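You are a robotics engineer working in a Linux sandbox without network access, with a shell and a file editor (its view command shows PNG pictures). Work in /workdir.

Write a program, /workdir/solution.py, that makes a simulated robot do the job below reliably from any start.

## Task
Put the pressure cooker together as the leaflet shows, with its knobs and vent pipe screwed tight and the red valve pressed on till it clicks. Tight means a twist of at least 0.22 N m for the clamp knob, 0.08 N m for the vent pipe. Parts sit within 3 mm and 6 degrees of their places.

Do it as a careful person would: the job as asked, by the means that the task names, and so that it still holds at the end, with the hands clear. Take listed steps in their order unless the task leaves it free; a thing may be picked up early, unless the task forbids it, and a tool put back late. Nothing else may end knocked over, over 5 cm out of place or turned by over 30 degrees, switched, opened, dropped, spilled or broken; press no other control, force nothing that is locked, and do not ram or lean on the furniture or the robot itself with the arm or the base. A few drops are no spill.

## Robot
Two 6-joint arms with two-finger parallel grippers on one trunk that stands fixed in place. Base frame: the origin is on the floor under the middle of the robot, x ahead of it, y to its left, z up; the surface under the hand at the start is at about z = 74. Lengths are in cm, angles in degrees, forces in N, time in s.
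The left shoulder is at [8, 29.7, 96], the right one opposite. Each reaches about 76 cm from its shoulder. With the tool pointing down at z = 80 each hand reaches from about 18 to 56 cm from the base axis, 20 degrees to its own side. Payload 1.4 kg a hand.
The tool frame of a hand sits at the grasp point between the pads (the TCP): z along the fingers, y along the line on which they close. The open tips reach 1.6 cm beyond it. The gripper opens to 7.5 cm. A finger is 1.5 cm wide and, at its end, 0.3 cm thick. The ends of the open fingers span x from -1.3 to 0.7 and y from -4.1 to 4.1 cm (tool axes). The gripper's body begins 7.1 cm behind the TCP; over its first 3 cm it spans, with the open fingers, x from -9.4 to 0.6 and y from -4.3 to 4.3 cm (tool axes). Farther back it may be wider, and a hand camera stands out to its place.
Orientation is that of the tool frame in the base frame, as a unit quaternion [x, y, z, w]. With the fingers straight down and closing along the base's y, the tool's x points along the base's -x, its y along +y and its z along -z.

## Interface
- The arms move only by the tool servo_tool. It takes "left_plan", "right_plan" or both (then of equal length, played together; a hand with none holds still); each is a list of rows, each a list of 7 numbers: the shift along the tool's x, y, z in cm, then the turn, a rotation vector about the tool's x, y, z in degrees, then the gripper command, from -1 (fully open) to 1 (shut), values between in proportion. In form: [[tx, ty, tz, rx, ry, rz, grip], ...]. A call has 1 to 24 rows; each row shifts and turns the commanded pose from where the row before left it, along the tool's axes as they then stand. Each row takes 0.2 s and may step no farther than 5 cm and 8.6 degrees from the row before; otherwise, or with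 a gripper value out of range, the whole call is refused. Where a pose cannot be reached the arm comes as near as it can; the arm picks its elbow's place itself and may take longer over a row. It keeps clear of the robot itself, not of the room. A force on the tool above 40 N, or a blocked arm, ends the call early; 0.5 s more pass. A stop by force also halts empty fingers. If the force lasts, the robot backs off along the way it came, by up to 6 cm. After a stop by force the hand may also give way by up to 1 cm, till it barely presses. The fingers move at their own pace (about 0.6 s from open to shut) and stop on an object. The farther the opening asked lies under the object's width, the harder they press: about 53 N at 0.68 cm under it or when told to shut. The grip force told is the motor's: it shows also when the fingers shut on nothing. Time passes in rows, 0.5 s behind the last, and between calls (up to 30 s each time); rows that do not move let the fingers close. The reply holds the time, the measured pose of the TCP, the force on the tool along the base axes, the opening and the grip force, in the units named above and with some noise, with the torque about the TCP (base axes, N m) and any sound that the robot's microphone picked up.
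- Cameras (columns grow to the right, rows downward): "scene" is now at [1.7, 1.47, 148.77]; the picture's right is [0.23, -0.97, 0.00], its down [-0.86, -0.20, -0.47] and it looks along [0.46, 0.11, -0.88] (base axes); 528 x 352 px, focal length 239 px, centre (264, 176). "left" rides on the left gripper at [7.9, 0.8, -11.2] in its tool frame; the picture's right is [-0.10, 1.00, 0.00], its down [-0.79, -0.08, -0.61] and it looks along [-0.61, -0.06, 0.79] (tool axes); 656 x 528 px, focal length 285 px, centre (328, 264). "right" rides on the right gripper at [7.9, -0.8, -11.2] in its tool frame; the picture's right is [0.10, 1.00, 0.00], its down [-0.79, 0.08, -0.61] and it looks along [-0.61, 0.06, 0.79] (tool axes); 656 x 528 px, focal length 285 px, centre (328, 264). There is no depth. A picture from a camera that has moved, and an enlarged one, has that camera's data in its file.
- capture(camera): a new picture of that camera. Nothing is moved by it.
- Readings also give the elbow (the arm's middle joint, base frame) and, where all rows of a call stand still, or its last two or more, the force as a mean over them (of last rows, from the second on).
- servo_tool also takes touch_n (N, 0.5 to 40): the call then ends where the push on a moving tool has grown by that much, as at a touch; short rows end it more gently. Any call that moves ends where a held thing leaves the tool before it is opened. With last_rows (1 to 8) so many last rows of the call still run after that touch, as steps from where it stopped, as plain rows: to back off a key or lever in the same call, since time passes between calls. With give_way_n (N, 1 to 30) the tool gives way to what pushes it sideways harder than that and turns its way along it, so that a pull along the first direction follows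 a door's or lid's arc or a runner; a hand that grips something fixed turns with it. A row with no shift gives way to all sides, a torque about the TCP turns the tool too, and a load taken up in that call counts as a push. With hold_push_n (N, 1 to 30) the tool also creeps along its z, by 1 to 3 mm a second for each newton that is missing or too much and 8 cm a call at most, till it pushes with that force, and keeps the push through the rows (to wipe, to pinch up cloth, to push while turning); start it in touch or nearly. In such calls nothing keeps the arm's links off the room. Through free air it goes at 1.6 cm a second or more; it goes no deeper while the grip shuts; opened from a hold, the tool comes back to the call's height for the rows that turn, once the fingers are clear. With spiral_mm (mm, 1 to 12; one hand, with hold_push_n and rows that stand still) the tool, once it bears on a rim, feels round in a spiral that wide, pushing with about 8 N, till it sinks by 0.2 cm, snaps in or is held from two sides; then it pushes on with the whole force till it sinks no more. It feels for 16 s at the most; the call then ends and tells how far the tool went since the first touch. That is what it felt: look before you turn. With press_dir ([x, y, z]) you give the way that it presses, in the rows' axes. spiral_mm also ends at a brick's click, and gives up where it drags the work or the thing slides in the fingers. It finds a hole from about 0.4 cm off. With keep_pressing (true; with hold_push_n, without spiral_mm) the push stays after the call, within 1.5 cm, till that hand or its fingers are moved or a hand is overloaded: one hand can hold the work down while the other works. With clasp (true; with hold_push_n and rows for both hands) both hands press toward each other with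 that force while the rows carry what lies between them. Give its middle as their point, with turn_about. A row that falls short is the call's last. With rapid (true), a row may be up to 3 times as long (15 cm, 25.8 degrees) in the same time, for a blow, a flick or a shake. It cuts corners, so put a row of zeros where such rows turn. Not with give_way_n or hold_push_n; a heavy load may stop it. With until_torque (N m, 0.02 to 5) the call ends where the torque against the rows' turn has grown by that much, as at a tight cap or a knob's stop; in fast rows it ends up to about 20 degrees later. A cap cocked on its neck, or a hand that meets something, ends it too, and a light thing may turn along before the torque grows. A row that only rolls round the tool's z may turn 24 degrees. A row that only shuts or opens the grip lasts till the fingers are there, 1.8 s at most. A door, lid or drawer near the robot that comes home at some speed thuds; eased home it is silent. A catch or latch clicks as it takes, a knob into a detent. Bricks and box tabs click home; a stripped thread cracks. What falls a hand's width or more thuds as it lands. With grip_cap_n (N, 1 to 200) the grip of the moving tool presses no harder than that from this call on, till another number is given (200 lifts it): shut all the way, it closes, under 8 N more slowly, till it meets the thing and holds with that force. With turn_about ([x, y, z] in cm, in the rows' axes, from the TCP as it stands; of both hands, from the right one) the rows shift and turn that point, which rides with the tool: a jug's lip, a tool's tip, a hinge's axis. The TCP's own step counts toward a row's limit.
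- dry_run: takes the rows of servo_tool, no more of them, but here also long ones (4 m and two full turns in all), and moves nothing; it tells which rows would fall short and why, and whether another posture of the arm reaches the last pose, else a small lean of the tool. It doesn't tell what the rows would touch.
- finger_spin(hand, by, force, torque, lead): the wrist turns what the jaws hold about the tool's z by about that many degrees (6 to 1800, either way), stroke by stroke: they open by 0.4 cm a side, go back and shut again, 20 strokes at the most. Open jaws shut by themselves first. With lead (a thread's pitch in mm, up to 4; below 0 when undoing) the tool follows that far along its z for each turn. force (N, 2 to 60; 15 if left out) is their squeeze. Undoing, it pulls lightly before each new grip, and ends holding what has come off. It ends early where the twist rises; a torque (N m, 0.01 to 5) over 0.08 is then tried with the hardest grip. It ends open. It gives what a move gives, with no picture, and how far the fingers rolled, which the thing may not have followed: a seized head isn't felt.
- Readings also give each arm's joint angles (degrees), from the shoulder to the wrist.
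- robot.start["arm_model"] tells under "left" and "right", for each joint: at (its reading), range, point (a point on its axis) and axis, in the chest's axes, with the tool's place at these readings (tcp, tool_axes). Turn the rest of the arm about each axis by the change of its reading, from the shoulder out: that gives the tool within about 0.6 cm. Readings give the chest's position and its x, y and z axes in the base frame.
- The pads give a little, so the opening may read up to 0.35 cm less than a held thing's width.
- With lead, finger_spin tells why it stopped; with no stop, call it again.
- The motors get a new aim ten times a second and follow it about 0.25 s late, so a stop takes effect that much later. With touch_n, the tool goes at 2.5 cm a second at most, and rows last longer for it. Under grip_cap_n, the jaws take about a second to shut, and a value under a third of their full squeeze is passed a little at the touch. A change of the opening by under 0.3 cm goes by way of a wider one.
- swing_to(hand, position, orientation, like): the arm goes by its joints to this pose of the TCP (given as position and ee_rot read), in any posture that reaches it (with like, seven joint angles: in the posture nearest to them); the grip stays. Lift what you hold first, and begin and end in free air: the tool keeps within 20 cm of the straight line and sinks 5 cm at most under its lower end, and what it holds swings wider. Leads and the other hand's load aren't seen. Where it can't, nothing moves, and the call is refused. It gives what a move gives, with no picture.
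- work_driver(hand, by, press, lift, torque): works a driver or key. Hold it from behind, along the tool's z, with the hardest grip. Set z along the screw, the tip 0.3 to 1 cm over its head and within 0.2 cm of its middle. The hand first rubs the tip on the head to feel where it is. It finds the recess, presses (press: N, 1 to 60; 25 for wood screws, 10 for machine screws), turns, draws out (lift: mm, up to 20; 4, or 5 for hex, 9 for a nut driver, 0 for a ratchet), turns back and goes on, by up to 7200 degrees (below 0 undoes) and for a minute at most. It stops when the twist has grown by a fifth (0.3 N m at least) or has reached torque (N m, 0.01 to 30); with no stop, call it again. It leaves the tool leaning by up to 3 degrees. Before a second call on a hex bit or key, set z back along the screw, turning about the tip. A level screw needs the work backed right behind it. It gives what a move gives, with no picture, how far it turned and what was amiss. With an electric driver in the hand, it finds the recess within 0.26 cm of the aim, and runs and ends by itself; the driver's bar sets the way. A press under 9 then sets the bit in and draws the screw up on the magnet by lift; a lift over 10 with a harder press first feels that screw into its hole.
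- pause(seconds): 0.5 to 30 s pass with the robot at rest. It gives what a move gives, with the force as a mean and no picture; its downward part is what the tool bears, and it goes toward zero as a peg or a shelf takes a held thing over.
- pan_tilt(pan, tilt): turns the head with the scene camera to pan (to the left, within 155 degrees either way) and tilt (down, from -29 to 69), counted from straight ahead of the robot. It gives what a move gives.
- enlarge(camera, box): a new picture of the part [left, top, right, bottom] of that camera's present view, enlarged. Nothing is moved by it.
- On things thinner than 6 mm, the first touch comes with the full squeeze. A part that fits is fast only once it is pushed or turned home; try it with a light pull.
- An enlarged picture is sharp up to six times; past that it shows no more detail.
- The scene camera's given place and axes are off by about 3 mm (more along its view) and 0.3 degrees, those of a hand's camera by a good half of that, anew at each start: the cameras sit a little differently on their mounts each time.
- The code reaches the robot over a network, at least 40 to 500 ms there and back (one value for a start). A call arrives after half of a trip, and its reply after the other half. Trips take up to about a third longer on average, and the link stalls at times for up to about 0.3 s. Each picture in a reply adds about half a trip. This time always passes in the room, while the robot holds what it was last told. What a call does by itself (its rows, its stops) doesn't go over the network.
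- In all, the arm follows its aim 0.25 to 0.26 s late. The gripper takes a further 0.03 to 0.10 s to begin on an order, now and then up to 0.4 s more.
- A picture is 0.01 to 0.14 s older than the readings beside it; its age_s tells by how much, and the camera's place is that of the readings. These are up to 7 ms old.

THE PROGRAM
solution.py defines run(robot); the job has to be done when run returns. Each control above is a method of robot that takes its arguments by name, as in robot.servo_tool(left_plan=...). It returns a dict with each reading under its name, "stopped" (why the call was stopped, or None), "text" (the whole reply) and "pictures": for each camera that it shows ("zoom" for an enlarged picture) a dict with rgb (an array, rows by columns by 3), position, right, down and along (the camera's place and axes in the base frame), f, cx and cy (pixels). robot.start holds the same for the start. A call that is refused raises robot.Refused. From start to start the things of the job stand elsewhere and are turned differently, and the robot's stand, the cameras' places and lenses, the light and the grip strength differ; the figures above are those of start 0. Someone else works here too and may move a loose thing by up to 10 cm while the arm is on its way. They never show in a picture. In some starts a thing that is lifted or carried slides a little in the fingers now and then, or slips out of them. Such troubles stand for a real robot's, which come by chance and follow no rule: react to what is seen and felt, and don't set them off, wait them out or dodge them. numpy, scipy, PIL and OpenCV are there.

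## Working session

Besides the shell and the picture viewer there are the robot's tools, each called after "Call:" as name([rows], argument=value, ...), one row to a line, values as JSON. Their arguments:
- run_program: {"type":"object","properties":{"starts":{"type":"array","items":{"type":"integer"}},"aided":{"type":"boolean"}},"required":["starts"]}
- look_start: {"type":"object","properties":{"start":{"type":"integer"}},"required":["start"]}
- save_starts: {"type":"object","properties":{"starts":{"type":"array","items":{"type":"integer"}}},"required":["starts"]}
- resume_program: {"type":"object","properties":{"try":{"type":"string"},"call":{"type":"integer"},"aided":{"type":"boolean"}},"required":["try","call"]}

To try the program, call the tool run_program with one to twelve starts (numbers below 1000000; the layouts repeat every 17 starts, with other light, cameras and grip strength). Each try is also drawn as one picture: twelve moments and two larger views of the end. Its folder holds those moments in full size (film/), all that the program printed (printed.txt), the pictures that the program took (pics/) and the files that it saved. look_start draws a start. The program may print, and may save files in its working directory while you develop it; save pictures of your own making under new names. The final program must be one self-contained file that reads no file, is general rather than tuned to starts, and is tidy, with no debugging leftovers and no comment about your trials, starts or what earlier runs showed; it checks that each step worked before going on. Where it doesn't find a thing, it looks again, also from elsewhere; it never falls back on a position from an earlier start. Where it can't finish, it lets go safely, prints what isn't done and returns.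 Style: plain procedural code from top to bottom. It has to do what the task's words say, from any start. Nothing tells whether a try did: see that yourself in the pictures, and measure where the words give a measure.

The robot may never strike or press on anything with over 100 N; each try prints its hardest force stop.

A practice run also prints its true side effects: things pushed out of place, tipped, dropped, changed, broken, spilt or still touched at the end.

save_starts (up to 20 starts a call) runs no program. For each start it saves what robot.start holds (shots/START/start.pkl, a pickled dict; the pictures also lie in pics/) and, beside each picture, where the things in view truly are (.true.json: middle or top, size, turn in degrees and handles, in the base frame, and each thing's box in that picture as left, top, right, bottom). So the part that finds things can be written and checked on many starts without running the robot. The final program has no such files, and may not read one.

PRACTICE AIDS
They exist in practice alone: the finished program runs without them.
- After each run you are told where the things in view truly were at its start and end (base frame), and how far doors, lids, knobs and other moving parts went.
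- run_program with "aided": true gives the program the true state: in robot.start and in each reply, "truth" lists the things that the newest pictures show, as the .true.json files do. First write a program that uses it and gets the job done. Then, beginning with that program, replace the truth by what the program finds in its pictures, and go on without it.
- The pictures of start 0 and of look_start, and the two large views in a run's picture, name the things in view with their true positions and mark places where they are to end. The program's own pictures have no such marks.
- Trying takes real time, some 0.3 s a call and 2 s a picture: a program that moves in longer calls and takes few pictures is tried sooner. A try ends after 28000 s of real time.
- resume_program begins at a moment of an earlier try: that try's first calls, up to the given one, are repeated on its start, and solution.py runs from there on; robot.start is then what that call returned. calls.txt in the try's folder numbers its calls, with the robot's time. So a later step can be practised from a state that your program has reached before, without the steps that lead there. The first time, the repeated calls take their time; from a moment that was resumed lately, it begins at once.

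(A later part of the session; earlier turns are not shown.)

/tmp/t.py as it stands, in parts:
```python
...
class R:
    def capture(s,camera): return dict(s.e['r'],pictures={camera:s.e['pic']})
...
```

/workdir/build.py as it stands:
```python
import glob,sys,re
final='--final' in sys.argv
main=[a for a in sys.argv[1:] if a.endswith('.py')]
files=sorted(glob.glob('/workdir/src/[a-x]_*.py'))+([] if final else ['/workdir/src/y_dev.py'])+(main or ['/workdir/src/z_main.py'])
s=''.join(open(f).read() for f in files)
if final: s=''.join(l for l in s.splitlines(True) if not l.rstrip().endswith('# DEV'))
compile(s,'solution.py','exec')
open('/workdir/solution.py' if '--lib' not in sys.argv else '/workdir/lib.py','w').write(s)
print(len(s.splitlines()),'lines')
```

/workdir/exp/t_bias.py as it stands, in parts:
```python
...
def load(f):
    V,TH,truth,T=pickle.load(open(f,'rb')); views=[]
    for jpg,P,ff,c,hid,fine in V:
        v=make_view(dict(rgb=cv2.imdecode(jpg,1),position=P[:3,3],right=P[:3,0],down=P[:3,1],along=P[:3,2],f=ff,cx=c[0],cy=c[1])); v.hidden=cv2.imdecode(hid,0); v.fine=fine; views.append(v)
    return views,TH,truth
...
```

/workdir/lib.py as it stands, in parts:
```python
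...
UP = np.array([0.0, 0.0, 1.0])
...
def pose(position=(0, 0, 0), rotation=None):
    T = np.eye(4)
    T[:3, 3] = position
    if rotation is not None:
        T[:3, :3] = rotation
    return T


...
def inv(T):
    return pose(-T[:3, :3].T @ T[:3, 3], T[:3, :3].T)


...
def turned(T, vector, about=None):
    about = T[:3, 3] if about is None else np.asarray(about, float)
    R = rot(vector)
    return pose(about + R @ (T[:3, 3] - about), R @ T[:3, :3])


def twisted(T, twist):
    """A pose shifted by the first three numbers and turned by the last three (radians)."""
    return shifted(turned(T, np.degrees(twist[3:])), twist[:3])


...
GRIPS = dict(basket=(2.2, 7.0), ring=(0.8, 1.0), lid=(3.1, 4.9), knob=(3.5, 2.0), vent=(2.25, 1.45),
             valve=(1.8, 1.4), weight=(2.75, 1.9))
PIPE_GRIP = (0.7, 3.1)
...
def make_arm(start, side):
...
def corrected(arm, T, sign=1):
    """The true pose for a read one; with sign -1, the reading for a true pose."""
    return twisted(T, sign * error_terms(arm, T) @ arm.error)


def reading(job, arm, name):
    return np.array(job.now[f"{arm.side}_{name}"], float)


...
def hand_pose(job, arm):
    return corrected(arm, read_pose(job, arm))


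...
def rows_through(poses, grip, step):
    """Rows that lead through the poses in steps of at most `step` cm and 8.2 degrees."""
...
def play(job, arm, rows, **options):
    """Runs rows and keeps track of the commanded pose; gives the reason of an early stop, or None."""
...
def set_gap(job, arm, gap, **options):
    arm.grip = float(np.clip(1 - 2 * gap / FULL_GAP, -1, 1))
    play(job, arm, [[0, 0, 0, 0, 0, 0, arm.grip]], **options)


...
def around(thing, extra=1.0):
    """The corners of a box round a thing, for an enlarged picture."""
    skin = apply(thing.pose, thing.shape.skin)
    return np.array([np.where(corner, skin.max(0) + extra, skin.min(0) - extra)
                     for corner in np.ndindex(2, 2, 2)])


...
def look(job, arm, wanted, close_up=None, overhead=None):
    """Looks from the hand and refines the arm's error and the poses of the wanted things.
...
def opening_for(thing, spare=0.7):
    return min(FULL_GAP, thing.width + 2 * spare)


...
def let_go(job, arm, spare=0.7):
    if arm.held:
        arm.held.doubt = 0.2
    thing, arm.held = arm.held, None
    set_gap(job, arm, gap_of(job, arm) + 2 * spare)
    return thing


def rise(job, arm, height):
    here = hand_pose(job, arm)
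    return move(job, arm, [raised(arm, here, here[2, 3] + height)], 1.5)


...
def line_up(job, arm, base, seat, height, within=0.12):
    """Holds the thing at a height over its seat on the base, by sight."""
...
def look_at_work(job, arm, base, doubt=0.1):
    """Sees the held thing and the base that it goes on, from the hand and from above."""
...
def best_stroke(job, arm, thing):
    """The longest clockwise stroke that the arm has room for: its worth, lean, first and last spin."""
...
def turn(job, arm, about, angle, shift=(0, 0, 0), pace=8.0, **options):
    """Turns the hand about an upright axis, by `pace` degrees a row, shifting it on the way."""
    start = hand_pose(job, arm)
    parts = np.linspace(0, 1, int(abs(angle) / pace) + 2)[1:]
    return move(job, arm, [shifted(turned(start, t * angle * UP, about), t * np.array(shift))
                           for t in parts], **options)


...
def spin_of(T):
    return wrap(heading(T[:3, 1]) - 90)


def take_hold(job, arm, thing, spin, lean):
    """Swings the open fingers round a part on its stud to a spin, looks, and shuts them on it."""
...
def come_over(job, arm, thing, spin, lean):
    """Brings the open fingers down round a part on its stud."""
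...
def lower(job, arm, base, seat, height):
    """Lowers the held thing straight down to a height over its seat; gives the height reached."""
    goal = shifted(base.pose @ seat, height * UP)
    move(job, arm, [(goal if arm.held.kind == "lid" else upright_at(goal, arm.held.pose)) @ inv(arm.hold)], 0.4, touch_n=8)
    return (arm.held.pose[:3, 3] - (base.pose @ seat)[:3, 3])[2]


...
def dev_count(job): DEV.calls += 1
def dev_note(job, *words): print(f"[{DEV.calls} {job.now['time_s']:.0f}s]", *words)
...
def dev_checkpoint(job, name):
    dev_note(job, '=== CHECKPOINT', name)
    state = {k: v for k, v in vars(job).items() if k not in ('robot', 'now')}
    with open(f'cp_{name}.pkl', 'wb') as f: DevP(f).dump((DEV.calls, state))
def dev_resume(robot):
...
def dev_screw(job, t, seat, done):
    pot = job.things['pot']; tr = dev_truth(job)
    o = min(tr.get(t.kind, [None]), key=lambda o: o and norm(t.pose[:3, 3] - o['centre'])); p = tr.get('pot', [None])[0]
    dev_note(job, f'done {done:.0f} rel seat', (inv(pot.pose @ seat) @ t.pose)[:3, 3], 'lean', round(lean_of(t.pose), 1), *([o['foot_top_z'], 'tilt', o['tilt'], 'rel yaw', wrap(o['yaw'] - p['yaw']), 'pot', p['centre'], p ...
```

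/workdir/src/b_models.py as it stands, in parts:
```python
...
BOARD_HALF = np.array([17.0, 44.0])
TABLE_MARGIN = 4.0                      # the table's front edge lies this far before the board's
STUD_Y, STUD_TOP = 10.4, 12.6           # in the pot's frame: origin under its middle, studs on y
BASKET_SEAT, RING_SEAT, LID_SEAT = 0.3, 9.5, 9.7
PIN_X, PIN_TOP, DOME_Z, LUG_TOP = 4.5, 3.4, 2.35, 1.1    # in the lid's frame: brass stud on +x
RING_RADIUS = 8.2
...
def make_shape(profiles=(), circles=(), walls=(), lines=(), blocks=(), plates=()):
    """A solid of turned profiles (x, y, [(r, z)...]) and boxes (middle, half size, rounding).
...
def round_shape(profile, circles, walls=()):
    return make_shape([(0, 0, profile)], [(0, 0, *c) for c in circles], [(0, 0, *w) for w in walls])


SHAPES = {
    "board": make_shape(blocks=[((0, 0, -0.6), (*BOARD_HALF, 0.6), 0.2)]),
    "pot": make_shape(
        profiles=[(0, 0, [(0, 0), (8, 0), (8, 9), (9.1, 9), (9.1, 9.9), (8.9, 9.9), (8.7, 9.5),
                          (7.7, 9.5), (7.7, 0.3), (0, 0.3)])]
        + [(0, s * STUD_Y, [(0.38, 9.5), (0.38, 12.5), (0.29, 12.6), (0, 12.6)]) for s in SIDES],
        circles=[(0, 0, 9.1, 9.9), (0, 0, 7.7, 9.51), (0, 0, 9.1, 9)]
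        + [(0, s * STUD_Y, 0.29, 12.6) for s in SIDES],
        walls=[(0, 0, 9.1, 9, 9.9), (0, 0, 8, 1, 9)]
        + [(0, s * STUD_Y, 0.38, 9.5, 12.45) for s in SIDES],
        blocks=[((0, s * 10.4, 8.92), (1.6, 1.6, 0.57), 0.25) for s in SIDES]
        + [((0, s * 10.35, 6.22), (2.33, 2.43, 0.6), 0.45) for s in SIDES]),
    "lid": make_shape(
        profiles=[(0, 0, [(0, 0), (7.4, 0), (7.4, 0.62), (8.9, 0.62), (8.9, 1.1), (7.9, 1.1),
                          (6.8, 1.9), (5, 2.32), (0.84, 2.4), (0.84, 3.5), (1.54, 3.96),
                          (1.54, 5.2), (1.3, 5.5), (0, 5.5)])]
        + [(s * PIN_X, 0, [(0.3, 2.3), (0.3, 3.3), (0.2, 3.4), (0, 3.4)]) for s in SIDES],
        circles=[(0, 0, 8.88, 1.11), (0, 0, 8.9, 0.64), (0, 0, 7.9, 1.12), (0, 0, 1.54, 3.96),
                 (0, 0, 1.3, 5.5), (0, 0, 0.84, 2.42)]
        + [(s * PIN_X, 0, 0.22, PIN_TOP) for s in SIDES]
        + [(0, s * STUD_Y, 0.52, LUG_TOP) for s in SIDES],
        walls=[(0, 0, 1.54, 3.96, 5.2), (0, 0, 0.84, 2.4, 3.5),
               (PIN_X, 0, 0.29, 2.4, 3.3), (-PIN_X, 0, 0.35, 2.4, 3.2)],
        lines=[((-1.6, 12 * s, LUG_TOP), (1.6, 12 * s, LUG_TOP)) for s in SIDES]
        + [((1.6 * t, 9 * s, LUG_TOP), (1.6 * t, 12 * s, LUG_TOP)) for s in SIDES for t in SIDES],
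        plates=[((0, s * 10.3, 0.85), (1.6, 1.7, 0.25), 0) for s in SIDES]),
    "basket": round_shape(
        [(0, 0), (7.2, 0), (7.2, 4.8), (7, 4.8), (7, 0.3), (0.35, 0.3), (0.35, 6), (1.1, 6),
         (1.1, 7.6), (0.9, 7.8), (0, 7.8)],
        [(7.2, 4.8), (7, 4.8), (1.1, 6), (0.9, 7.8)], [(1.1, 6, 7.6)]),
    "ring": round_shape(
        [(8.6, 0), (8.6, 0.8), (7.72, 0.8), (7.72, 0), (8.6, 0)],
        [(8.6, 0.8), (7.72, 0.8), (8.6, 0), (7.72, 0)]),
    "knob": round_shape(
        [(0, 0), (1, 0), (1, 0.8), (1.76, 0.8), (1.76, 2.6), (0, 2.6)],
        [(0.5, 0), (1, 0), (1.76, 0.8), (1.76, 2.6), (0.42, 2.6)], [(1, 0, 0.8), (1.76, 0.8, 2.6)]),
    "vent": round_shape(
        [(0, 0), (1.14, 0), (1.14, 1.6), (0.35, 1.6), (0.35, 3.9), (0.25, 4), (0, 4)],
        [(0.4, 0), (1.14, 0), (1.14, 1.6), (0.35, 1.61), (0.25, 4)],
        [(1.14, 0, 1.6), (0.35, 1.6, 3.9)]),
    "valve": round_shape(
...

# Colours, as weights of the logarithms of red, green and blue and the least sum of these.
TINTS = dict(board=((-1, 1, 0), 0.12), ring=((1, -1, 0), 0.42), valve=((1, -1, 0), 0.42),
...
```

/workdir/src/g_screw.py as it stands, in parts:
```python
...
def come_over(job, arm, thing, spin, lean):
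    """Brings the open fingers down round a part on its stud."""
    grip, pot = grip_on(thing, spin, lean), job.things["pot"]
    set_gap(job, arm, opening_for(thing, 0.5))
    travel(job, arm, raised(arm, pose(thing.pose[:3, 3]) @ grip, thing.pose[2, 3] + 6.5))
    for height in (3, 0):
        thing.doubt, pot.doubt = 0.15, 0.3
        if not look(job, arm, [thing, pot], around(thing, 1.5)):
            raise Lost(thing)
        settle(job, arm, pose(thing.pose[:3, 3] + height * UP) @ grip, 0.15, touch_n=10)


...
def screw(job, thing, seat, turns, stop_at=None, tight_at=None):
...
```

```bash
cd /workdir && python3 - <<'E'
p='src/b_models.py'; s=open(p).read()
a=s.index('SHAPES = {'); b=s.index("# Colours, as weights")
s=s[:a]+'''SHAPES = {
    "board": make_shape(blocks=[((0, 0, -0.6), (*BOARD_HALF, 0.6), 0.2)]),
    "pot": make_shape(
        profiles=[(0, 0, [(0, 0), (7.96, 0), (7.96, 8.93), (9.07, 8.93), (9.07, 9.84), (8.9, 9.84),
                          (8.7, 9.46), (7.68, 9.46), (7.68, 0.3), (0, 0.3)])]
        + [(0, s * STUD_Y, [(0.38, 9.4), (0.38, 12.45), (0.31, STUD_TOP), (0, STUD_TOP)]) for s in SIDES],
        circles=[(0, 0, 9.07, 9.84), (0, 0, 7.68, 9.47), (0, 0, 9.07, 8.93)]
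        + [(0, s * STUD_Y, 0.31, STUD_TOP) for s in SIDES],
        walls=[(0, 0, 9.07, 8.93, 9.84), (0, 0, 7.96, 1, 8.9)]
        + [(0, s * STUD_Y, 0.38, 9.5, 12.45) for s in SIDES],
        blocks=[((0, s * 10.39, 8.82), (1.58, 1.58, 0.57), 0.27) for s in SIDES]
        + [((0, s * 10.32, 6.2), (2.35, 2.42, 0.61), 0.41) for s in SIDES]),
    "lid": make_shape(
        profiles=[(0, 0, [(0, 0), (7.4, 0), (7.4, 0.55), (8.84, 0.55), (8.84, 1.1), (7.9, 1.1),
                          (6.8, 1.9), (5, 2.32), (0.88, 2.37), (0.88, 3.5), (1.59, 3.98),
                          (1.59, 5.2), (1.3, 5.5), (0, 5.5)])]
        + [(s * PIN_X, 0, [(0.28, 2.3), (0.28, 3.2), (0.2, 3.3), (0, 3.3)]) for s in SIDES],
        circles=[(0, 0, 8.84, 1.1), (0, 0, 8.84, 0.55), (0, 0, 7.9, 1.12), (0, 0, 1.59, 3.98),
                 (0, 0, 1.3, 5.5), (0, 0, 0.88, 2.39), (PIN_X, 0, 0.2, 3.47), (-PIN_X, 0, 0.32, 3.31)]
        + [(0, s * STUD_Y, 0.53, LUG_TOP) for s in SIDES],
        walls=[(0, 0, 1.59, 3.98, 5.2), (0, 0, 0.88, 2.4, 3.5),
               (PIN_X, 0, 0.29, 2.4, 3.3), (-PIN_X, 0, 0.38, 2.4, 3.15)],
        lines=[((-1.56, 11.94 * s, z), (1.56, 11.94 * s, z)) for s in SIDES for z in (0.55, LUG_TOP)]
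        + [((1.56 * t, 9 * s, z), (1.56 * t, 11.94 * s, z))
           for s in SIDES for t in SIDES for z in (0.55, LUG_TOP)],
        plates=[((0, s * 10.27, 0.8), (1.56, 1.67, 0.25), 0) for s in SIDES]),
    "basket": round_shape(
        [(0, 0), (7.2, 0), (7.2, 4.8), (7, 4.8), (7, 0.3), (0.35, 0.3), (0.35, 6), (1.1, 6),
         (1.1, 7.6), (0.9, 7.8), (0, 7.8)],
        [(7.2, 4.8), (7, 4.8), (1.1, 6), (0.9, 7.8)], [(1.1, 6, 7.6)]),
    "ring": round_shape(
        [(8.6, 0), (8.6, 0.8), (7.72, 0.8), (7.72, 0), (8.6, 0)],
        [(8.6, 0.8), (7.72, 0.8), (8.6, 0), (7.72, 0)]),
    "knob": round_shape(
        [(0, 0), (0.97, 0), (0.97, 0.77), (1.74, 0.77), (1.74, 2.55), (0, 2.55)],
        [(0.45, 0), (0.97, 0), (1.74, 0.77), (1.74, 2.55), (0.43, 2.55)],
        [(0.97, 0, 0.77), (1.74, 0.77, 2.55)]),
    "vent": round_shape(
        [(0, 0), (1.13, 0), (1.13, 1.57), (0.34, 1.57), (0.34, 3.82), (0.27, 3.92), (0, 3.92)],
        [(0.4, 0), (1.13, 0), (1.13, 1.57), (0.34, 1.58), (0.27, 3.92)],
        [(1.13, 0, 1.57), (0.34, 1.57, 3.82)]),
    "valve": round_shape(
        [(0, 0), (0.88, 0), (0.88, 1.63), (0.71, 1.87), (0, 1.87)],
        [(0.45, 0), (0.88, 0), (0.88, 0.97), (0.88, 1.63), (0.71, 1.87)], [(0.88, 0, 1.63)]),
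    "weight": round_shape(
        [(0, 0), (1.39, 0), (1.39, 2.55), (1.13, 2.87), (0, 2.87)],
        [(0.45, 0), (1.39, 0), (1.39, 1.65), (1.39, 2.55), (1.13, 2.87)], [(1.39, 0, 2.55)]),
}

'''+s[b:]
s=s.replace("STUD_Y, STUD_TOP = 10.4, 12.6 ","STUD_Y, STUD_TOP = 10.38, 12.54").replace("BASKET_SEAT, RING_SEAT, LID_SEAT = 0.3, 9.5, 9.7","BASKET_SEAT, RING_SEAT, LID_SEAT = 0.5, 9.48, 9.68").replace("PIN_X, PIN_TOP, DOME_Z, LUG_TOP = 4.5, 3.4, 2.35, 1.1 ","PIN_X, PIN_TOP, DOME_Z, LUG_TOP = 4.41, 3.4, 2.35, 1.06")
open(p,'w').write(s)
E
python3 build.py --lib; sed -i 's/Pool(8)/Pool(2)/' exp/t_bias.py; OMP_NUM_THREADS=1 python3 exp/t_bias.py
```

```text
1289 lines
014 knob 28 along,side,z,score,lidscore,lidz [ 0.04 -0.01 -0.06  0.83  0.78  9.65] sd [0.04 0.03 0.04 0.03 0.01 0.03]
015 knob 19 along,side,z,score,lidscore,lidz [0.01 0.   0.03 0.83 0.77 9.73] sd [0.02 0.02 0.03 0.01 0.01 0.03]
017 knob 17 along,side,z,score,lidscore,lidz [ 0.01  0.03 -0.02  0.64  0.61  9.73] sd [0.05 0.07 0.11 0.35 0.29 0.04]
01[78] vent 5 along,side,z,score,lidscore,lidz [-0.03 -0.01  0.08  0.79  0.71  9.72] sd [0.11 0.02 0.06 0.02 0.01 0.01]
```

```bash
cd /workdir
python3 - <<'E'
p='/workdir/src/g_screw.py'; s=open(p).read()
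s=s.replace('''        thing.doubt, pot.doubt = 0.15, 0.3
''','''        thing.doubt, pot.doubt = 0.3, 0.3
''')
open(p,'w').write(s)
E
cat > exp/s5.py <<'E'


def run(robot):
    job = dev_resume(robot)
    L, R = job.arms["left"], job.arms["right"]
    T = job.things; pot = T["pot"]; lid = T["lid"]
    st = pickle.load(open('/workdir/shots/2/start.pkl', 'rb'))
    for s in job.arms: job.arms[s].camera = make_arm(st, s).camera
    del T["ring"], T["basket"]
    for n, s in (("knob0", 1), ("knob1", -1)): T[n].pose = pot.pose @ pose([0, s * STUD_Y, LID_SEAT + LUG_TOP])
    lid.pose = pot.pose @ pose(LID_SEAT * UP)
    v = T["vent"]
    sV = pose([PIN_X, 0, LID_SEAT + DOME_Z])
    look_at_work(job, L, pot)
    lid.doubt = 0.1; look(job, L, [lid, pot, v], around(v, 1.5)); print('lid rel', (inv(pot.pose) @ lid.pose)[:3, 3])
    line_up(job, L, lid, pose([PIN_X, 0, DOME_Z]), 1.5)
    print('lower', lower(job, L, lid, pose([PIN_X, 0, DOME_Z]), 0.0))
    look(job, L, [v, pot], around(v, 1.5)); dev_screw(job, v, sV, 0)
    let_go(job, L, 0.4); v.on = pot; v.pose = lid.pose @ pose([PIN_X, 0, DOME_Z + 0.4])
    rise(job, L, 4)
    v.width, v.grip_height = PIPE_GRIP
    arm = screw(job, v, sV, 7, 0.12)
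    dev_checkpoint(job, "ventstop")
E
python3 build.py exp/s5.py; echo /workdir/runs/017_start2/cp_ventover.pkl > resume.txt
```

```text
1311 lines
```

Call:
resume_program(try="017_start2", call=489, aided=true)

```text
start 2: the program ran to its end; ended at 863 s after 111 calls; force stops 0; side effects: cooker vent is still touched; picture: runs/019_start2/film.png
truly, at the start (base frame, cm): pressure cooker pot middle [55.0, 1.6, 81.5], turned -90.0 degrees; steamer basket middle [44.0, -20.4, 79.1], turned -90.0 degrees; sealing ring middle [60.5, -32.4, 76.4], turned -90.0 degrees; pressure cooker lid middle [59.5, 30.1, 77.9], turned -90.0 degrees; pressure weight middle [38.3, 36.4, 76.6], turned -122.0 degrees; clamp knob middle [40.0, 43.3, 76.5], turned 18.0 degrees; clamp knob middle [36.3, 21.4, 76.5], turned 50.0 degrees; vent pipe middle [39.4, 15.5, 77.2], turned -22.0 degrees; safety valve middle [37.5, 11.6, 76.1], turned 140.0 degrees; draining board middle [53.0, -0.4, 75.0], turned -90.0 degrees
truly, at the end (base frame, cm): pressure cooker pot middle [50.1, 6.6, 81.5], turned -102.0 degrees; pressure cooker lid middle [50.1, 6.7, 87.6], turned -102.0 degrees; pressure weight middle [38.3, 36.4, 76.6], turned -122.0 degrees; clamp knob middle [52.3, 16.8, 87.3], turned -34.0 degrees; clamp knob middle [47.8, -3.5, 87.3], turned -45.0 degrees; vent pipe middle [54.4, 5.8, 89.3], turned -24.0 degrees; safety valve middle [39.0, 9.0, 76.1], turned 146.0 degrees; draining board middle [53.0, -0.4, 75.0], turned -90.0 degrees; cooker leaflet middle [84.2, -4.5, 87.3], turned -90.0 degrees
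done 445 rel seat [-0.12  0.    0.33] lean 0.9 [87.5, 91.5] tilt 0 rel yaw -10.0 pot [50.0, 6.7, 81.5] -102.0
[564 797s] === CHECKPOINT vent_564
[565 802s] stroke None [-1.3  3.1 -0.8] [-0.33  0.19  0.06]
[569 807s] look OK 2 hand [0.01 0.   0.03] [-0.11  0.13  0.  ] pot:0.83/5 lid:0.71/559 knob:0.82/94 knob:0.69/42 vent:0.79/226(0.30) board:0.86/89
[571 810s] done 556 rel seat [-0.15 -0.05  0.31] lean 0.7 [87.5, 91.5] tilt 0 rel yaw -121.0 pot [50.0, 6.7, 81.5] -102.0
[571 810s] === CHECKPOINT vent_571
[572 816s] stroke None [3.  1.9 5.9] [-0.21  0.53  0.02]
[576 820s] look OK 2 hand [ 0.02  0.07 -0.06] [-0.08  0.18  0.11] pot:0.78/5(0.11) lid:0.71/556(0.11) knob:0.80/95(0.13) knob:0.68/45(0.10) vent:0.80/221(0.24) board:0.86/89
[578 823s] done 668 rel seat [-0.12  0.02  0.26] lean 1.1 [87.4, 91.4] tilt 0 rel yaw 129.0 pot [50.0, 6.7, 81.5] -102.0
[578 823s] === CHECKPOINT vent_578
[579 827s] stroke None [-0.9  0.6  0.4] [-0.18  0.41  0.04]
[583 832s] look OK 2 hand [ 0.04  0.06 -0.05] [-0.03  0.25  0.3 ] pot:0.83/4 lid:0.70/556 knob:0.78/100 knob:0.45/41 vent:0.78/227(0.32) board:0.85/89
[585 835s] done 779 rel seat [-0.17 -0.07  0.27] lean 0.9 [87.4, 91.4] tilt 0 rel yaw 18.0 pot [50.0, 6.7, 81.5] -102.0
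[585 835s] === CHECKPOINT vent_585
[586 840s] stroke None [-1.4  0.8  0.7] [-0.12  0.4   0.04]
[590 845s] look OK 2 hand [-0.04  0.01  0.05] [-0.12  0.08  0.02] pot:0.83/5 lid:0.72/557 knob:0.81/96 knob:0.69/43 vent:0.79/226(0.29) board:0.86/90
[592 848s] done 890 rel seat [-0.15 -0.03  0.22] lean 0.9 [87.4, 91.4] tilt 0 rel yaw -92.0 pot [50.0, 6.7, 81.5] -102.0
[592 848s] === CHECKPOINT vent_592
[593 852s] stroke None [-2.7  2.4 -1.2] [0.07 0.15 0.06]
[597 856s] look OK 2 hand [0.02 0.05 0.06] [-0.09  0.11  0.13] pot:0.84/4 lid:0.71/557 knob:0.81/100 knob:0.71/44 vent:0.79/228(0.36) board:0.86/89
[599 859s] done 1001 rel seat [-0.16 -0.05  0.19] lean 0.9 [87.3, 91.4] tilt 0 rel yaw 157.0 pot [50.1, 6.6, 81.5] -102.0
[599 859s] === CHECKPOINT vent_599
[600 863s] call 15 [53.88  6.45 91.  ] F [2.4 0.3 2.6] T [-0.01  0.15 -0.13] gap 0.57 stopped in row 12 (left hand): the torque grew by the amount asked; the commanded pose is now the measured one ['stopped in row 12 (left hand): the torque grew by the amount asked; the commanded pose is now the measured one']
[600 863s] stroke stopped in row 12 (left hand): the torque grew by the amount asked; the commanded pose is now the measured one [2.4 0.3 2.6] [-0.01  0.15 -0.13]
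[600 863s] === CHECKPOINT ventstop
```

```bash
cd /workdir && grep -v "look OK" $(ls -d runs/*/ | tail -1)printed.txt | cut -c1-170
```

```text
lid rel [0.02 0.05 9.65]
[494 705s] line_up vent 1.5 miss [-0.2  -0.06  0.16] [-1.23  0.94  0.  ]
[499 710s] line_up vent 1.5 miss [ 0.13 -0.04  0.07] [ 0.22 -0.37 -0.  ]
[504 714s] line_up vent 1.5 miss [-0.01 -0.29 -0.07] [ 0.63 -0.25 -0.  ]
[508 716s] line_up vent 1.5 miss [ 0.02 -0.39  0.03] [ 0.39 -0.07 -0.  ]
[512 719s] line_up vent 1.5 miss [ 0.07 -0.28 -0.  ] [ 0.38 -0.04 -0.  ]
[517 725s] call 4 [53.94  6.35 89.46] F [-0.6  0.4 -1.4] T [ 0.05 -0.02  0.03] gap 2.24 stopped in row 4 (left hand): the force on the tool changed by as much as was aske
lower 0.4168033663476507
[519 725s] done 0 rel seat [0.1  0.05 0.34] lean 0.6 [87.6, 91.6] tilt 0 rel yaw 69.0 pot [49.9, 6.8, 81.5] -101.0
[521 729s] screw vent left 35.0 30.0 -82.5
[521 729s] travel [ 12.   -55.01 100.99] via 0 lack 0.0
[523 732s] travel [53.69  6.24 94.19] via 0 lack 0.0
[536 744s] done 0 rel seat [-0.11  0.02  0.44] lean 1.0 [87.6, 91.6] tilt 0 rel yaw 69.0 pot [49.9, 6.8, 81.5] -101.0
[536 744s] === CHECKPOINT vent_536
[537 750s] stroke None [1.8 1.5 0.3] [-0.06  0.37  0.04]
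[543 758s] done 111 rel seat [-0.14 -0.04  0.44] lean 0.7 [87.6, 91.6] tilt 0 rel yaw -42.0 pot [49.9, 6.7, 81.5] -101.0
[543 758s] === CHECKPOINT vent_543
[544 764s] stroke None [-3.1  4.4  1.6] [-0.33  0.12  0.  ]
[550 772s] done 222 rel seat [-0.11  0.01  0.38] lean 0.9 [87.6, 91.6] tilt 0 rel yaw -150.0 pot [49.9, 6.7, 81.5] -101.0
[550 772s] === CHECKPOINT vent_550
[551 776s] stroke None [-0.5  3.2  0.4] [-0.45  0.2   0.02]
[557 783s] done 334 rel seat [-0.14 -0.04  0.38] lean 0.8 [87.5, 91.5] tilt 0 rel yaw 100.0 pot [49.9, 6.7, 81.5] -102.0
[557 783s] === CHECKPOINT vent_557
[558 789s] stroke None [-1.3  1.2 -0.3] [-0.17  0.25  0.05]
[564 797s] done 445 rel seat [-0.12  0.    0.33] lean 0.9 [87.5, 91.5] tilt 0 rel yaw -10.0 pot [50.0, 6.7, 81.5] -102.0
[564 797s] === CHECKPOINT vent_564
[565 802s] stroke None [-1.3  3.1 -0.8] [-0.33  0.19  0.06]
[571 810s] done 556 rel seat [-0.15 -0.05  0.31] lean 0.7 [87.5, 91.5] tilt 0 rel yaw -121.0 pot [50.0, 6.7, 81.5] -102.0
[571 810s] === CHECKPOINT vent_571
[572 816s] stroke None [3.  1.9 5.9] [-0.21  0.53  0.02]
[578 823s] done 668 rel seat [-0.12  0.02  0.26] lean 1.1 [87.4, 91.4] tilt 0 rel yaw 129.0 pot [50.0, 6.7, 81.5] -102.0
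[578 823s] === CHECKPOINT vent_578
[579 827s] stroke None [-0.9  0.6  0.4] [-0.18  0.41  0.04]
[585 835s] done 779 rel seat [-0.17 -0.07  0.27] lean 0.9 [87.4, 91.4] tilt 0 rel yaw 18.0 pot [50.0, 6.7, 81.5] -102.0
[585 835s] === CHECKPOINT vent_585
[586 840s] stroke None [-1.4  0.8  0.7] [-0.12  0.4   0.04]
[592 848s] done 890 rel seat [-0.15 -0.03  0.22] lean 0.9 [87.4, 91.4] tilt 0 rel yaw -92.0 pot [50.0, 6.7, 81.5] -102.0
[592 848s] === CHECKPOINT vent_592
[593 852s] stroke None [-2.7  2.4 -1.2] [0.07 0.15 0.06]
[599 859s] done 1001 rel seat [-0.16 -0.05  0.19] lean 0.9 [87.3, 91.4] tilt 0 rel yaw 157.0 pot [50.1, 6.6, 81.5] -102.0
[599 859s] === CHECKPOINT vent_599
[600 863s] call 15 [53.88  6.45 91.  ] F [2.4 0.3 2.6] T [-0.01  0.15 -0.13] gap 0.57 stopped in row 12 (left hand): the torque grew by the amount asked; the commanded po
[600 863s] stroke stopped in row 12 (left hand): the torque grew by the amount asked; the commanded pose is now the measured one [2.4 0.3 2.6] [-0.01  0.15 -0.13]
[600 863s] === CHECKPOINT ventstop
```

```bash
cd /workdir
head -14 runs/019_start2/printed.txt | cut -c1-200
cat > exp/s3.py <<'E'


def run(robot):
    job = dev_resume(robot)
    R = job.arms["left"]
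    T = job.things; pot = T["pot"]; k = T["vent"]
    def rep(words):
        job.now = {**job.now, **robot.capture(camera="left")}; dev_count(job)
        dev_note(job, words, 'hand', round(spin_of(hand_pose(job, R)), 1), 'aim', round(spin_of(R.aim), 1), 'F', reading(job, R, "wrist_force"), 'T', reading(job, R, "wrist_torque"),
          [(o['name'][-4:], o['centre'], o['yaw']) for o in job.now['truth'] if o['centre'][2] > 80 and o['name'][-4:] in ('pipe', ' pot')])
    for angles in ([-20, -40, -50] + list(range(-56, -113, -4)), range(-6, -113, -6)):
        c = k.pose[:3, 3].copy()
        H = hand_pose(job, R)
        rep(0)
        for a in angles:
            rows = rows_through([R.aim, twisted(corrected(R, turned(H, a * UP, c), -1), R.droop)], 1, 3)
            play(job, R, rows + [[0, 0, 0, 0, 0, 0, 1]] * 4)
            rep(a)
        set_gap(job, R, 1.7)
        take_hold(job, R, k, 30, 35)
E
python3 build.py exp/s3.py; echo /workdir/runs/019_start2/cp_vent_599.pkl > resume.txt
```

```text
[492 705s] look OK 2 hand [-0.04 -0.04  0.  ] [0.03 0.02 0.08] pot:0.78/187 lid:0.75/913 knob:0.82/59 knob:0.78/140 vent:0.78/182(0.38) board:0.83/146
[494 705s] look OK 2 hand [ 0.   -0.   -0.03] [ 0.02 -0.02  0.  ] pot:0.86/3 lid:0.72/563 knob:0.84/59 knob:0.83/76 vent:0.79/176 board:0.83/114
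lid rel [0.02 0.05 9.65]
[494 705s] line_up vent 1.5 miss [-0.2  -0.06  0.16] [-1.23  0.94  0.  ]
[499 710s] look OK 2 hand [0.07 0.16 0.05] [ 0.03 -0.01  0.35] pot:0.80/193 lid:0.76/900 knob:0.84/52 knob:0.84/142 vent:0.80/177(0.23) board:0.83/139
[499 710s] line_up vent 1.5 miss [ 0.13 -0.04  0.07] [ 0.22 -0.37 -0.  ]
[504 714s] look OK 2 hand [-0.02 -0.04 -0.03] [0.17 0.03 0.04] pot:0.80/195 lid:0.76/911 knob:0.85/48 knob:0.84/145 vent:0.77/171 board:0.83/140
[504 714s] line_up vent 1.5 miss [-0.01 -0.29 -0.07] [ 0.63 -0.25 -0.  ]
[508 716s] look OK 2 hand [-0.07 -0.14  0.04] [ 0.06 -0.01 -0.1 ] pot:0.79/196 lid:0.75/911 knob:0.85/40 knob:0.85/142 vent:0.76/176(0.16) board:0.82/148
[508 716s] line_up vent 1.5 miss [ 0.02 -0.39  0.03] [ 0.39 -0.07 -0.  ]
[512 719s] look OK 2 hand [-0.01 -0.03 -0.01] [ 0.03  0.02 -0.01] pot:0.80/199 lid:0.76/908 knob:0.84/45 knob:0.85/142 vent:0.77/177 board:0.83/143
[512 719s] line_up vent 1.5 miss [ 0.07 -0.28 -0.  ] [ 0.38 -0.04 -0.  ]
[516 722s] look OK 2 hand [-0.01 -0.02  0.01] [0.04 0.01 0.02] pot:0.79/192 lid:0.76/901 knob:0.85/48 knob:0.84/141 vent:0.79/177 board:0.83/141
[517 725s] call 4 [53.94  6.35 89.46] F [-0.6  0.4 -1.4] T [ 0.05 -0.02  0.03] gap 2.24 stopped in row 4 (left hand): the force on the tool changed by as much as was asked; the commanded pose now lies
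1308 lines
```

Call:
resume_program(try="019_start2", call=599, aided=true)

```text
start 2: the program ran to its end; ended at 938 s after 86 calls; force stops 0; side effects: cooker vent is still touched; picture: runs/020_start2/film.png
truly, at the start (base frame, cm): pressure cooker pot middle [55.0, 1.6, 81.5], turned -90.0 degrees; steamer basket middle [44.0, -20.4, 79.1], turned -90.0 degrees; sealing ring middle [60.5, -32.4, 76.4], turned -90.0 degrees; pressure cooker lid middle [59.5, 30.1, 77.9], turned -90.0 degrees; pressure weight middle [38.3, 36.4, 76.6], turned -122.0 degrees; clamp knob middle [40.0, 43.3, 76.5], turned 18.0 degrees; clamp knob middle [36.3, 21.4, 76.5], turned 50.0 degrees; vent pipe middle [39.4, 15.5, 77.2], turned -22.0 degrees; safety valve middle [37.5, 11.6, 76.1], turned 140.0 degrees; draining board middle [53.0, -0.4, 75.0], turned -90.0 degrees
truly, at the end (base frame, cm): pressure cooker pot middle [50.1, 6.6, 81.5], turned -103.0 degrees; pressure cooker lid middle [50.2, 6.7, 87.6], turned -103.0 degrees; clamp knob middle [52.5, 16.7, 87.3], turned -34.0 degrees; clamp knob middle [47.7, -3.5, 87.3], turned -45.0 degrees; vent pipe middle [54.4, 5.7, 89.3], turned -34.0 degrees; safety valve middle [39.0, 9.0, 76.1], turned 146.0 degrees; draining board middle [53.0, -0.5, 75.0], turned -90.0 degrees; cooker leaflet middle [84.2, -4.5, 87.3], turned -90.0 degrees
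 F [-1.  -1.5  2.8] T [-0.23 -0.17  0.11] [(' pot', [50.1, 6.6, 81.5], -103.0), ('pipe', [54.4, 5.7, 89.3], -33.0)]
[651 906s] -24 hand 7.8 aim 8.9 F [-2.2  1.1  0.4] T [-0.22 -0.19  0.13] [(' pot', [50.1, 6.6, 81.5], -103.0), ('pipe', [54.4, 5.7, 89.3], -33.0)]
[653 908s] -30 hand 2.3 aim 3.0 F [-2.   0.4  2.4] T [-0.29 -0.19  0.13] [(' pot', [50.1, 6.6, 81.5], -103.0), ('pipe', [54.4, 5.7, 89.3], -34.0)]
[655 909s] -36 hand -3.9 aim -3.0 F [ 0.  -0.1  3.2] T [-0.29 -0.08  0.08] [(' pot', [50.1, 6.6, 81.5], -103.0), ('pipe', [54.4, 5.7, 89.3], -34.0)]
[657 911s] -42 hand -9.9 aim -9.0 F [0.1 0.4 4. ] T [-0.38 -0.12  0.11] [(' pot', [50.1, 6.6, 81.5], -103.0), ('pipe', [54.4, 5.7, 89.3], -34.0)]
[659 913s] -48 hand -16.4 aim -14.9 F [0.4 0.6 1.8] T [-0.18 -0.05  0.11] [(' pot', [50.1, 6.6, 81.5], -103.0), ('pipe', [54.4, 5.7, 89.3], -34.0)]
[661 915s] -54 hand -22.1 aim -20.9 F [0.8 0.6 2.1] T [-0.1   0.1   0.12] [(' pot', [50.1, 6.6, 81.5], -103.0), ('pipe', [54.4, 5.7, 89.3], -34.0)]
[663 916s] -60 hand -28.0 aim -26.9 F [-0.1  0.5  0.8] T [-0.21  0.03  0.19] [(' pot', [50.1, 6.6, 81.5], -103.0), ('pipe', [54.4, 5.7, 89.3], -34.0)]
[665 918s] -66 hand -34.2 aim -32.9 F [-1.8  1.2  0.4] T [-0.2   0.03  0.15] [(' pot', [50.1, 6.6, 81.5], -103.0), ('pipe', [54.4, 5.7, 89.3], -34.0)]
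[667 920s] -72 hand -40.4 aim -38.9 F [-1.6  1.7 -0.2] T [-0.22  0.14  0.07] [(' pot', [50.1, 6.6, 81.5], -103.0), ('pipe', [54.4, 5.7, 89.3], -34.0)]
[669 922s] -78 hand -46.4 aim -45.0 F [-1.3  1.2  1.1] T [-0.1   0.08  0.09] [(' pot', [50.1, 6.6, 81.5], -103.0), ('pipe', [54.4, 5.7, 89.3], -34.0)]
[671 923s] -84 hand -52.0 aim -51.0 F [ 0.5  0.5 -0.1] T [-0.09  0.25  0.1 ] [(' pot', [50.1, 6.6, 81.5], -103.0), ('pipe', [54.4, 5.7, 89.3], -34.0)]
[673 925s] -90 hand -58.0 aim -57.0 F [1.  0.8 0.9] T [-0.18  0.17  0.14] [(' pot', [50.1, 6.6, 81.5], -103.0), ('pipe', [54.4, 5.7, 89.3], -34.0)]
[675 927s] -96 hand -64.2 aim -63.1 F [-1.4  1.  -0.2] T [-0.1  0.2  0.1] [(' pot', [50.1, 6.6, 81.5], -103.0), ('pipe', [54.4, 5.7, 89.3], -34.0)]
[677 929s] -102 hand -70.5 aim -69.2 F [-2.1  0.9  0.9] T [-0.16  0.21  0.08] [(' pot', [50.1, 6.6, 81.5], -103.0), ('pipe', [54.4, 5.7, 89.3], -34.0)]
[679 930s] -108 hand -76.6 aim -75.3 F [-1.9  1.1  0.8] T [-0.1   0.09  0.1 ] [(' pot', [50.1, 6.6, 81.5], -103.0), ('pipe', [54.4, 5.7, 89.3], -34.0)]
[683 935s] look OK 2 hand [-0.03  0.04  0.07] [-0.15  0.08 -0.04] pot:0.77/6 lid:0.70/556 knob:0.80/92 knob:0.70/38 vent:0.77/225 board:0.86/85
```

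```bash
cd /workdir && grep -v "look OK" $(ls -d runs/*/ | tail -1)printed.txt | cut -c1-200
```

```text
[600 859s] 0 hand 30.2 aim 32.5 F [0.8 0.3 1.3] T [-0.14 -0.05 -0.03] [(' pot', [50.1, 6.6, 81.5], -102.0), ('pipe', [54.4, 5.8, 89.3], 55.0)]
[602 862s] -20 hand 11.2 aim 13.0 F [ 1.5 -0.1  2.8] T [-0.11  0.07  0.07] [(' pot', [50.1, 6.6, 81.5], -102.0), ('pipe', [54.4, 5.8, 89.3], 36.0)]
[604 864s] -40 hand -8.5 aim -6.8 F [ 0.5 -0.1  3.3] T [-0.29  0.1   0.04] [(' pot', [50.1, 6.6, 81.5], -102.0), ('pipe', [54.4, 5.8, 89.3], 16.0)]
[606 866s] -50 hand -18.5 aim -16.7 F [1.1 0.8 1.7] T [-0.26  0.02  0.04] [(' pot', [50.1, 6.6, 81.5], -102.0), ('pipe', [54.4, 5.8, 89.3], 5.0)]
[608 867s] -56 hand -24.6 aim -22.7 F [-0.5  0.9  1.3] T [-0.22  0.19  0.06] [(' pot', [50.1, 6.6, 81.5], -102.0), ('pipe', [54.4, 5.8, 89.3], -1.0)]
[610 869s] -60 hand -28.7 aim -26.7 F [1.3 0.6 1.7] T [-0.17  0.25  0.02] [(' pot', [50.1, 6.6, 81.5], -102.0), ('pipe', [54.4, 5.8, 89.3], -5.0)]
[612 871s] -64 hand -32.4 aim -30.7 F [0.9 1.2 0.5] T [-0.19  0.18  0.02] [(' pot', [50.1, 6.6, 81.5], -102.0), ('pipe', [54.4, 5.8, 89.3], -9.0)]
[614 872s] -68 hand -36.1 aim -34.7 F [0.3 1.2 0. ] T [-0.17  0.24  0.07] [(' pot', [50.1, 6.6, 81.5], -102.0), ('pipe', [54.4, 5.8, 89.3], -13.0)]
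[616 874s] -72 hand -39.9 aim -38.7 F [-0.6  1.6  0.1] T [-0.18  0.18  0.04] [(' pot', [50.1, 6.6, 81.5], -102.0), ('pipe', [54.4, 5.8, 89.3], -16.0)]
[618 876s] -76 hand -43.9 aim -42.7 F [1.2 0.4 3.1] T [-0.17  0.16  0.09] [(' pot', [50.1, 6.6, 81.5], -103.0), ('pipe', [54.4, 5.8, 89.3], -20.0)]
[620 878s] -80 hand -47.8 aim -46.7 F [-1.8  1.7  0. ] T [-0.24  0.14  0.14] [(' pot', [50.1, 6.6, 81.5], -103.0), ('pipe', [54.4, 5.8, 89.3], -24.0)]
[622 880s] -84 hand -51.9 aim -50.8 F [-2.1  2.2 -0.7] T [-0.26  0.1   0.12] [(' pot', [50.1, 6.6, 81.5], -103.0), ('pipe', [54.4, 5.7, 89.3], -28.0)]
[624 881s] -88 hand -56.0 aim -54.8 F [-1.9  1.9 -0.2] T [-0.24  0.08  0.11] [(' pot', [50.1, 6.6, 81.5], -103.0), ('pipe', [54.4, 5.7, 89.3], -32.0)]
[626 883s] -92 hand -59.8 aim -58.8 F [-2.1  2.2  0.1] T [-0.15  0.01  0.17] [(' pot', [50.1, 6.6, 81.5], -103.0), ('pipe', [54.4, 5.7, 89.3], -33.0)]
[628 885s] -96 hand -64.0 aim -62.9 F [-1.5  0.2  0.3] T [-0.13  0.17  0.07] [(' pot', [50.1, 6.6, 81.5], -103.0), ('pipe', [54.4, 5.7, 89.3], -33.0)]
[630 886s] -100 hand -68.1 aim -66.9 F [-2.2  1.5  1.2] T [-0.05  0.2   0.09] [(' pot', [50.1, 6.6, 81.5], -103.0), ('pipe', [54.4, 5.7, 89.3], -33.0)]
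[632 888s] -104 hand -72.2 aim -71.0 F [-1.8  1.5  0.4] T [-0.06  0.12  0.07] [(' pot', [50.1, 6.6, 81.5], -103.0), ('pipe', [54.4, 5.7, 89.3], -33.0)]
[634 890s] -108 hand -76.0 aim -75.0 F [ 0.7  0.6 -0.4] T [0.   0.29 0.09] [(' pot', [50.1, 6.6, 81.5], -103.0), ('pipe', [54.4, 5.7, 89.3], -33.0)]
[636 892s] -112 hand -80.1 aim -79.1 F [-1.7  0.5 -0.5] T [0.01 0.21 0.08] [(' pot', [50.1, 6.6, 81.5], -103.0), ('pipe', [54.4, 5.7, 89.3], -33.0)]
[643 899s] 0 hand 30.0 aim 32.5 F [-0.6  1.5  1.3] T [-0.13 -0.02  0.  ] [(' pot', [50.1, 6.6, 81.5], -103.0), ('pipe', [54.4, 5.7, 89.3], -33.0)]
[645 901s] -6 hand 25.4 aim 26.6 F [0.9 0.  2.2] T [-0.07  0.    0.08] [(' pot', [50.1, 6.6, 81.5], -103.0), ('pipe', [54.4, 5.7, 89.3], -33.0)]
[647 902s] -12 hand 19.4 aim 20.7 F [ 1.2 -0.1  4. ] T [-0.21  0.02  0.08] [(' pot', [50.1, 6.6, 81.5], -103.0), ('pipe', [54.4, 5.7, 89.3], -33.0)]
[649 904s] -18 hand 13.8 aim 14.8 F [-1.  -1.5  2.8] T [-0.23 -0.17  0.11] [(' pot', [50.1, 6.6, 81.5], -103.0), ('pipe', [54.4, 5.7, 89.3], -33.0)]
[651 906s] -24 hand 7.8 aim 8.9 F [-2.2  1.1  0.4] T [-0.22 -0.19  0.13] [(' pot', [50.1, 6.6, 81.5], -103.0), ('pipe', [54.4, 5.7, 89.3], -33.0)]
[653 908s] -30 hand 2.3 aim 3.0 F [-2.   0.4  2.4] T [-0.29 -0.19  0.13] [(' pot', [50.1, 6.6, 81.5], -103.0), ('pipe', [54.4, 5.7, 89.3], -34.0)]
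[655 909s] -36 hand -3.9 aim -3.0 F [ 0.  -0.1  3.2] T [-0.29 -0.08  0.08] [(' pot', [50.1, 6.6, 81.5], -103.0), ('pipe', [54.4, 5.7, 89.3], -34.0)]
[657 911s] -42 hand -9.9 aim -9.0 F [0.1 0.4 4. ] T [-0.38 -0.12  0.11] [(' pot', [50.1, 6.6, 81.5], -103.0), ('pipe', [54.4, 5.7, 89.3], -34.0)]
[659 913s] -48 hand -16.4 aim -14.9 F [0.4 0.6 1.8] T [-0.18 -0.05  0.11] [(' pot', [50.1, 6.6, 81.5], -103.0), ('pipe', [54.4, 5.7, 89.3], -34.0)]
[661 915s] -54 hand -22.1 aim -20.9 F [0.8 0.6 2.1] T [-0.1   0.1   0.12] [(' pot', [50.1, 6.6, 81.5], -103.0), ('pipe', [54.4, 5.7, 89.3], -34.0)]
[663 916s] -60 hand -28.0 aim -26.9 F [-0.1  0.5  0.8] T [-0.21  0.03  0.19] [(' pot', [50.1, 6.6, 81.5], -103.0), ('pipe', [54.4, 5.7, 89.3], -34.0)]
[665 918s] -66 hand -34.2 aim -32.9 F [-1.8  1.2  0.4] T [-0.2   0.03  0.15] [(' pot', [50.1, 6.6, 81.5], -103.0), ('pipe', [54.4, 5.7, 89.3], -34.0)]
[667 920s] -72 hand -40.4 aim -38.9 F [-1.6  1.7 -0.2] T [-0.22  0.14  0.07] [(' pot', [50.1, 6.6, 81.5], -103.0), ('pipe', [54.4, 5.7, 89.3], -34.0)]
[669 922s] -78 hand -46.4 aim -45.0 F [-1.3  1.2  1.1] T [-0.1   0.08  0.09] [(' pot', [50.1, 6.6, 81.5], -103.0), ('pipe', [54.4, 5.7, 89.3], -34.0)]
[671 923s] -84 hand -52.0 aim -51.0 F [ 0.5  0.5 -0.1] T [-0.09  0.25  0.1 ] [(' pot', [50.1, 6.6, 81.5], -103.0), ('pipe', [54.4, 5.7, 89.3], -34.0)]
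[673 925s] -90 hand -58.0 aim -57.0 F [1.  0.8 0.9] T [-0.18  0.17  0.14] [(' pot', [50.1, 6.6, 81.5], -103.0), ('pipe', [54.4, 5.7, 89.3], -34.0)]
[675 927s] -96 hand -64.2 aim -63.1 F [-1.4  1.  -0.2] T [-0.1  0.2  0.1] [(' pot', [50.1, 6.6, 81.5], -103.0), ('pipe', [54.4, 5.7, 89.3], -34.0)]
[677 929s] -102 hand -70.5 aim -69.2 F [-2.1  0.9  0.9] T [-0.16  0.21  0.08] [(' pot', [50.1, 6.6, 81.5], -103.0), ('pipe', [54.4, 5.7, 89.3], -34.0)]
[679 930s] -108 hand -76.6 aim -75.3 F [-1.9  1.1  0.8] T [-0.1   0.09  0.1 ] [(' pot', [50.1, 6.6, 81.5], -103.0), ('pipe', [54.4, 5.7, 89.3], -34.0)]
```

```bash
cd /workdir
cat > exp/s3.py <<'E'


def run(robot):
    job = dev_resume(robot)
    R = job.arms["left"]
    T = job.things; pot = T["pot"]; k = T["vent"]
    def rep(words):
        job.now = {**job.now, **robot.capture(camera="left")}; dev_count(job)
        dev_note(job, words, 'hand', round(spin_of(hand_pose(job, R)), 1), 'aim', round(spin_of(R.aim), 1), 'F', reading(job, R, "wrist_force"), 'T', reading(job, R, "wrist_torque"), 'grip', reading(job, R, 'grasp_force'),
          [(o['name'][-4:], o['centre'], o['yaw']) for o in job.now['truth'] if o['centre'][2] > 80 and o['name'][-4:] in ('pipe', ' pot')])
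    rep('pipe')
    k.width, k.grip_height = GRIPS["vent"]
    _, lean, a, b = best_stroke(job, R, k); print(lean, a, b)
    set_gap(job, R, opening_for(k, 0.5))
    turn(job, R, k.pose[:3, 3], (a + b) / 2 - spin_of(hand_pose(job, R)))
    come_over(job, R, k, (a + b) / 2, lean)
    for n in range(2):
        take_hold(job, R, k, a, lean)
        dev_checkpoint(job, f"body{n}")
        c = k.pose[:3, 3].copy()
        H = hand_pose(job, R)
        rep(0)
        for ang in np.arange(-4, b - a, -4):
            rows = rows_through([R.aim, twisted(corrected(R, turned(H, ang * UP, c), -1), R.droop)], 1, 3)
            play(job, R, rows + [[0, 0, 0, 0, 0, 0, 1]] * 4)
            rep(ang)
        set_gap(job, R, opening_for(k, 0.5))
E
python3 build.py exp/s3.py; echo /workdir/runs/019_start2/cp_ventstop.pkl > resume.txt
```

```text
1315 lines
```

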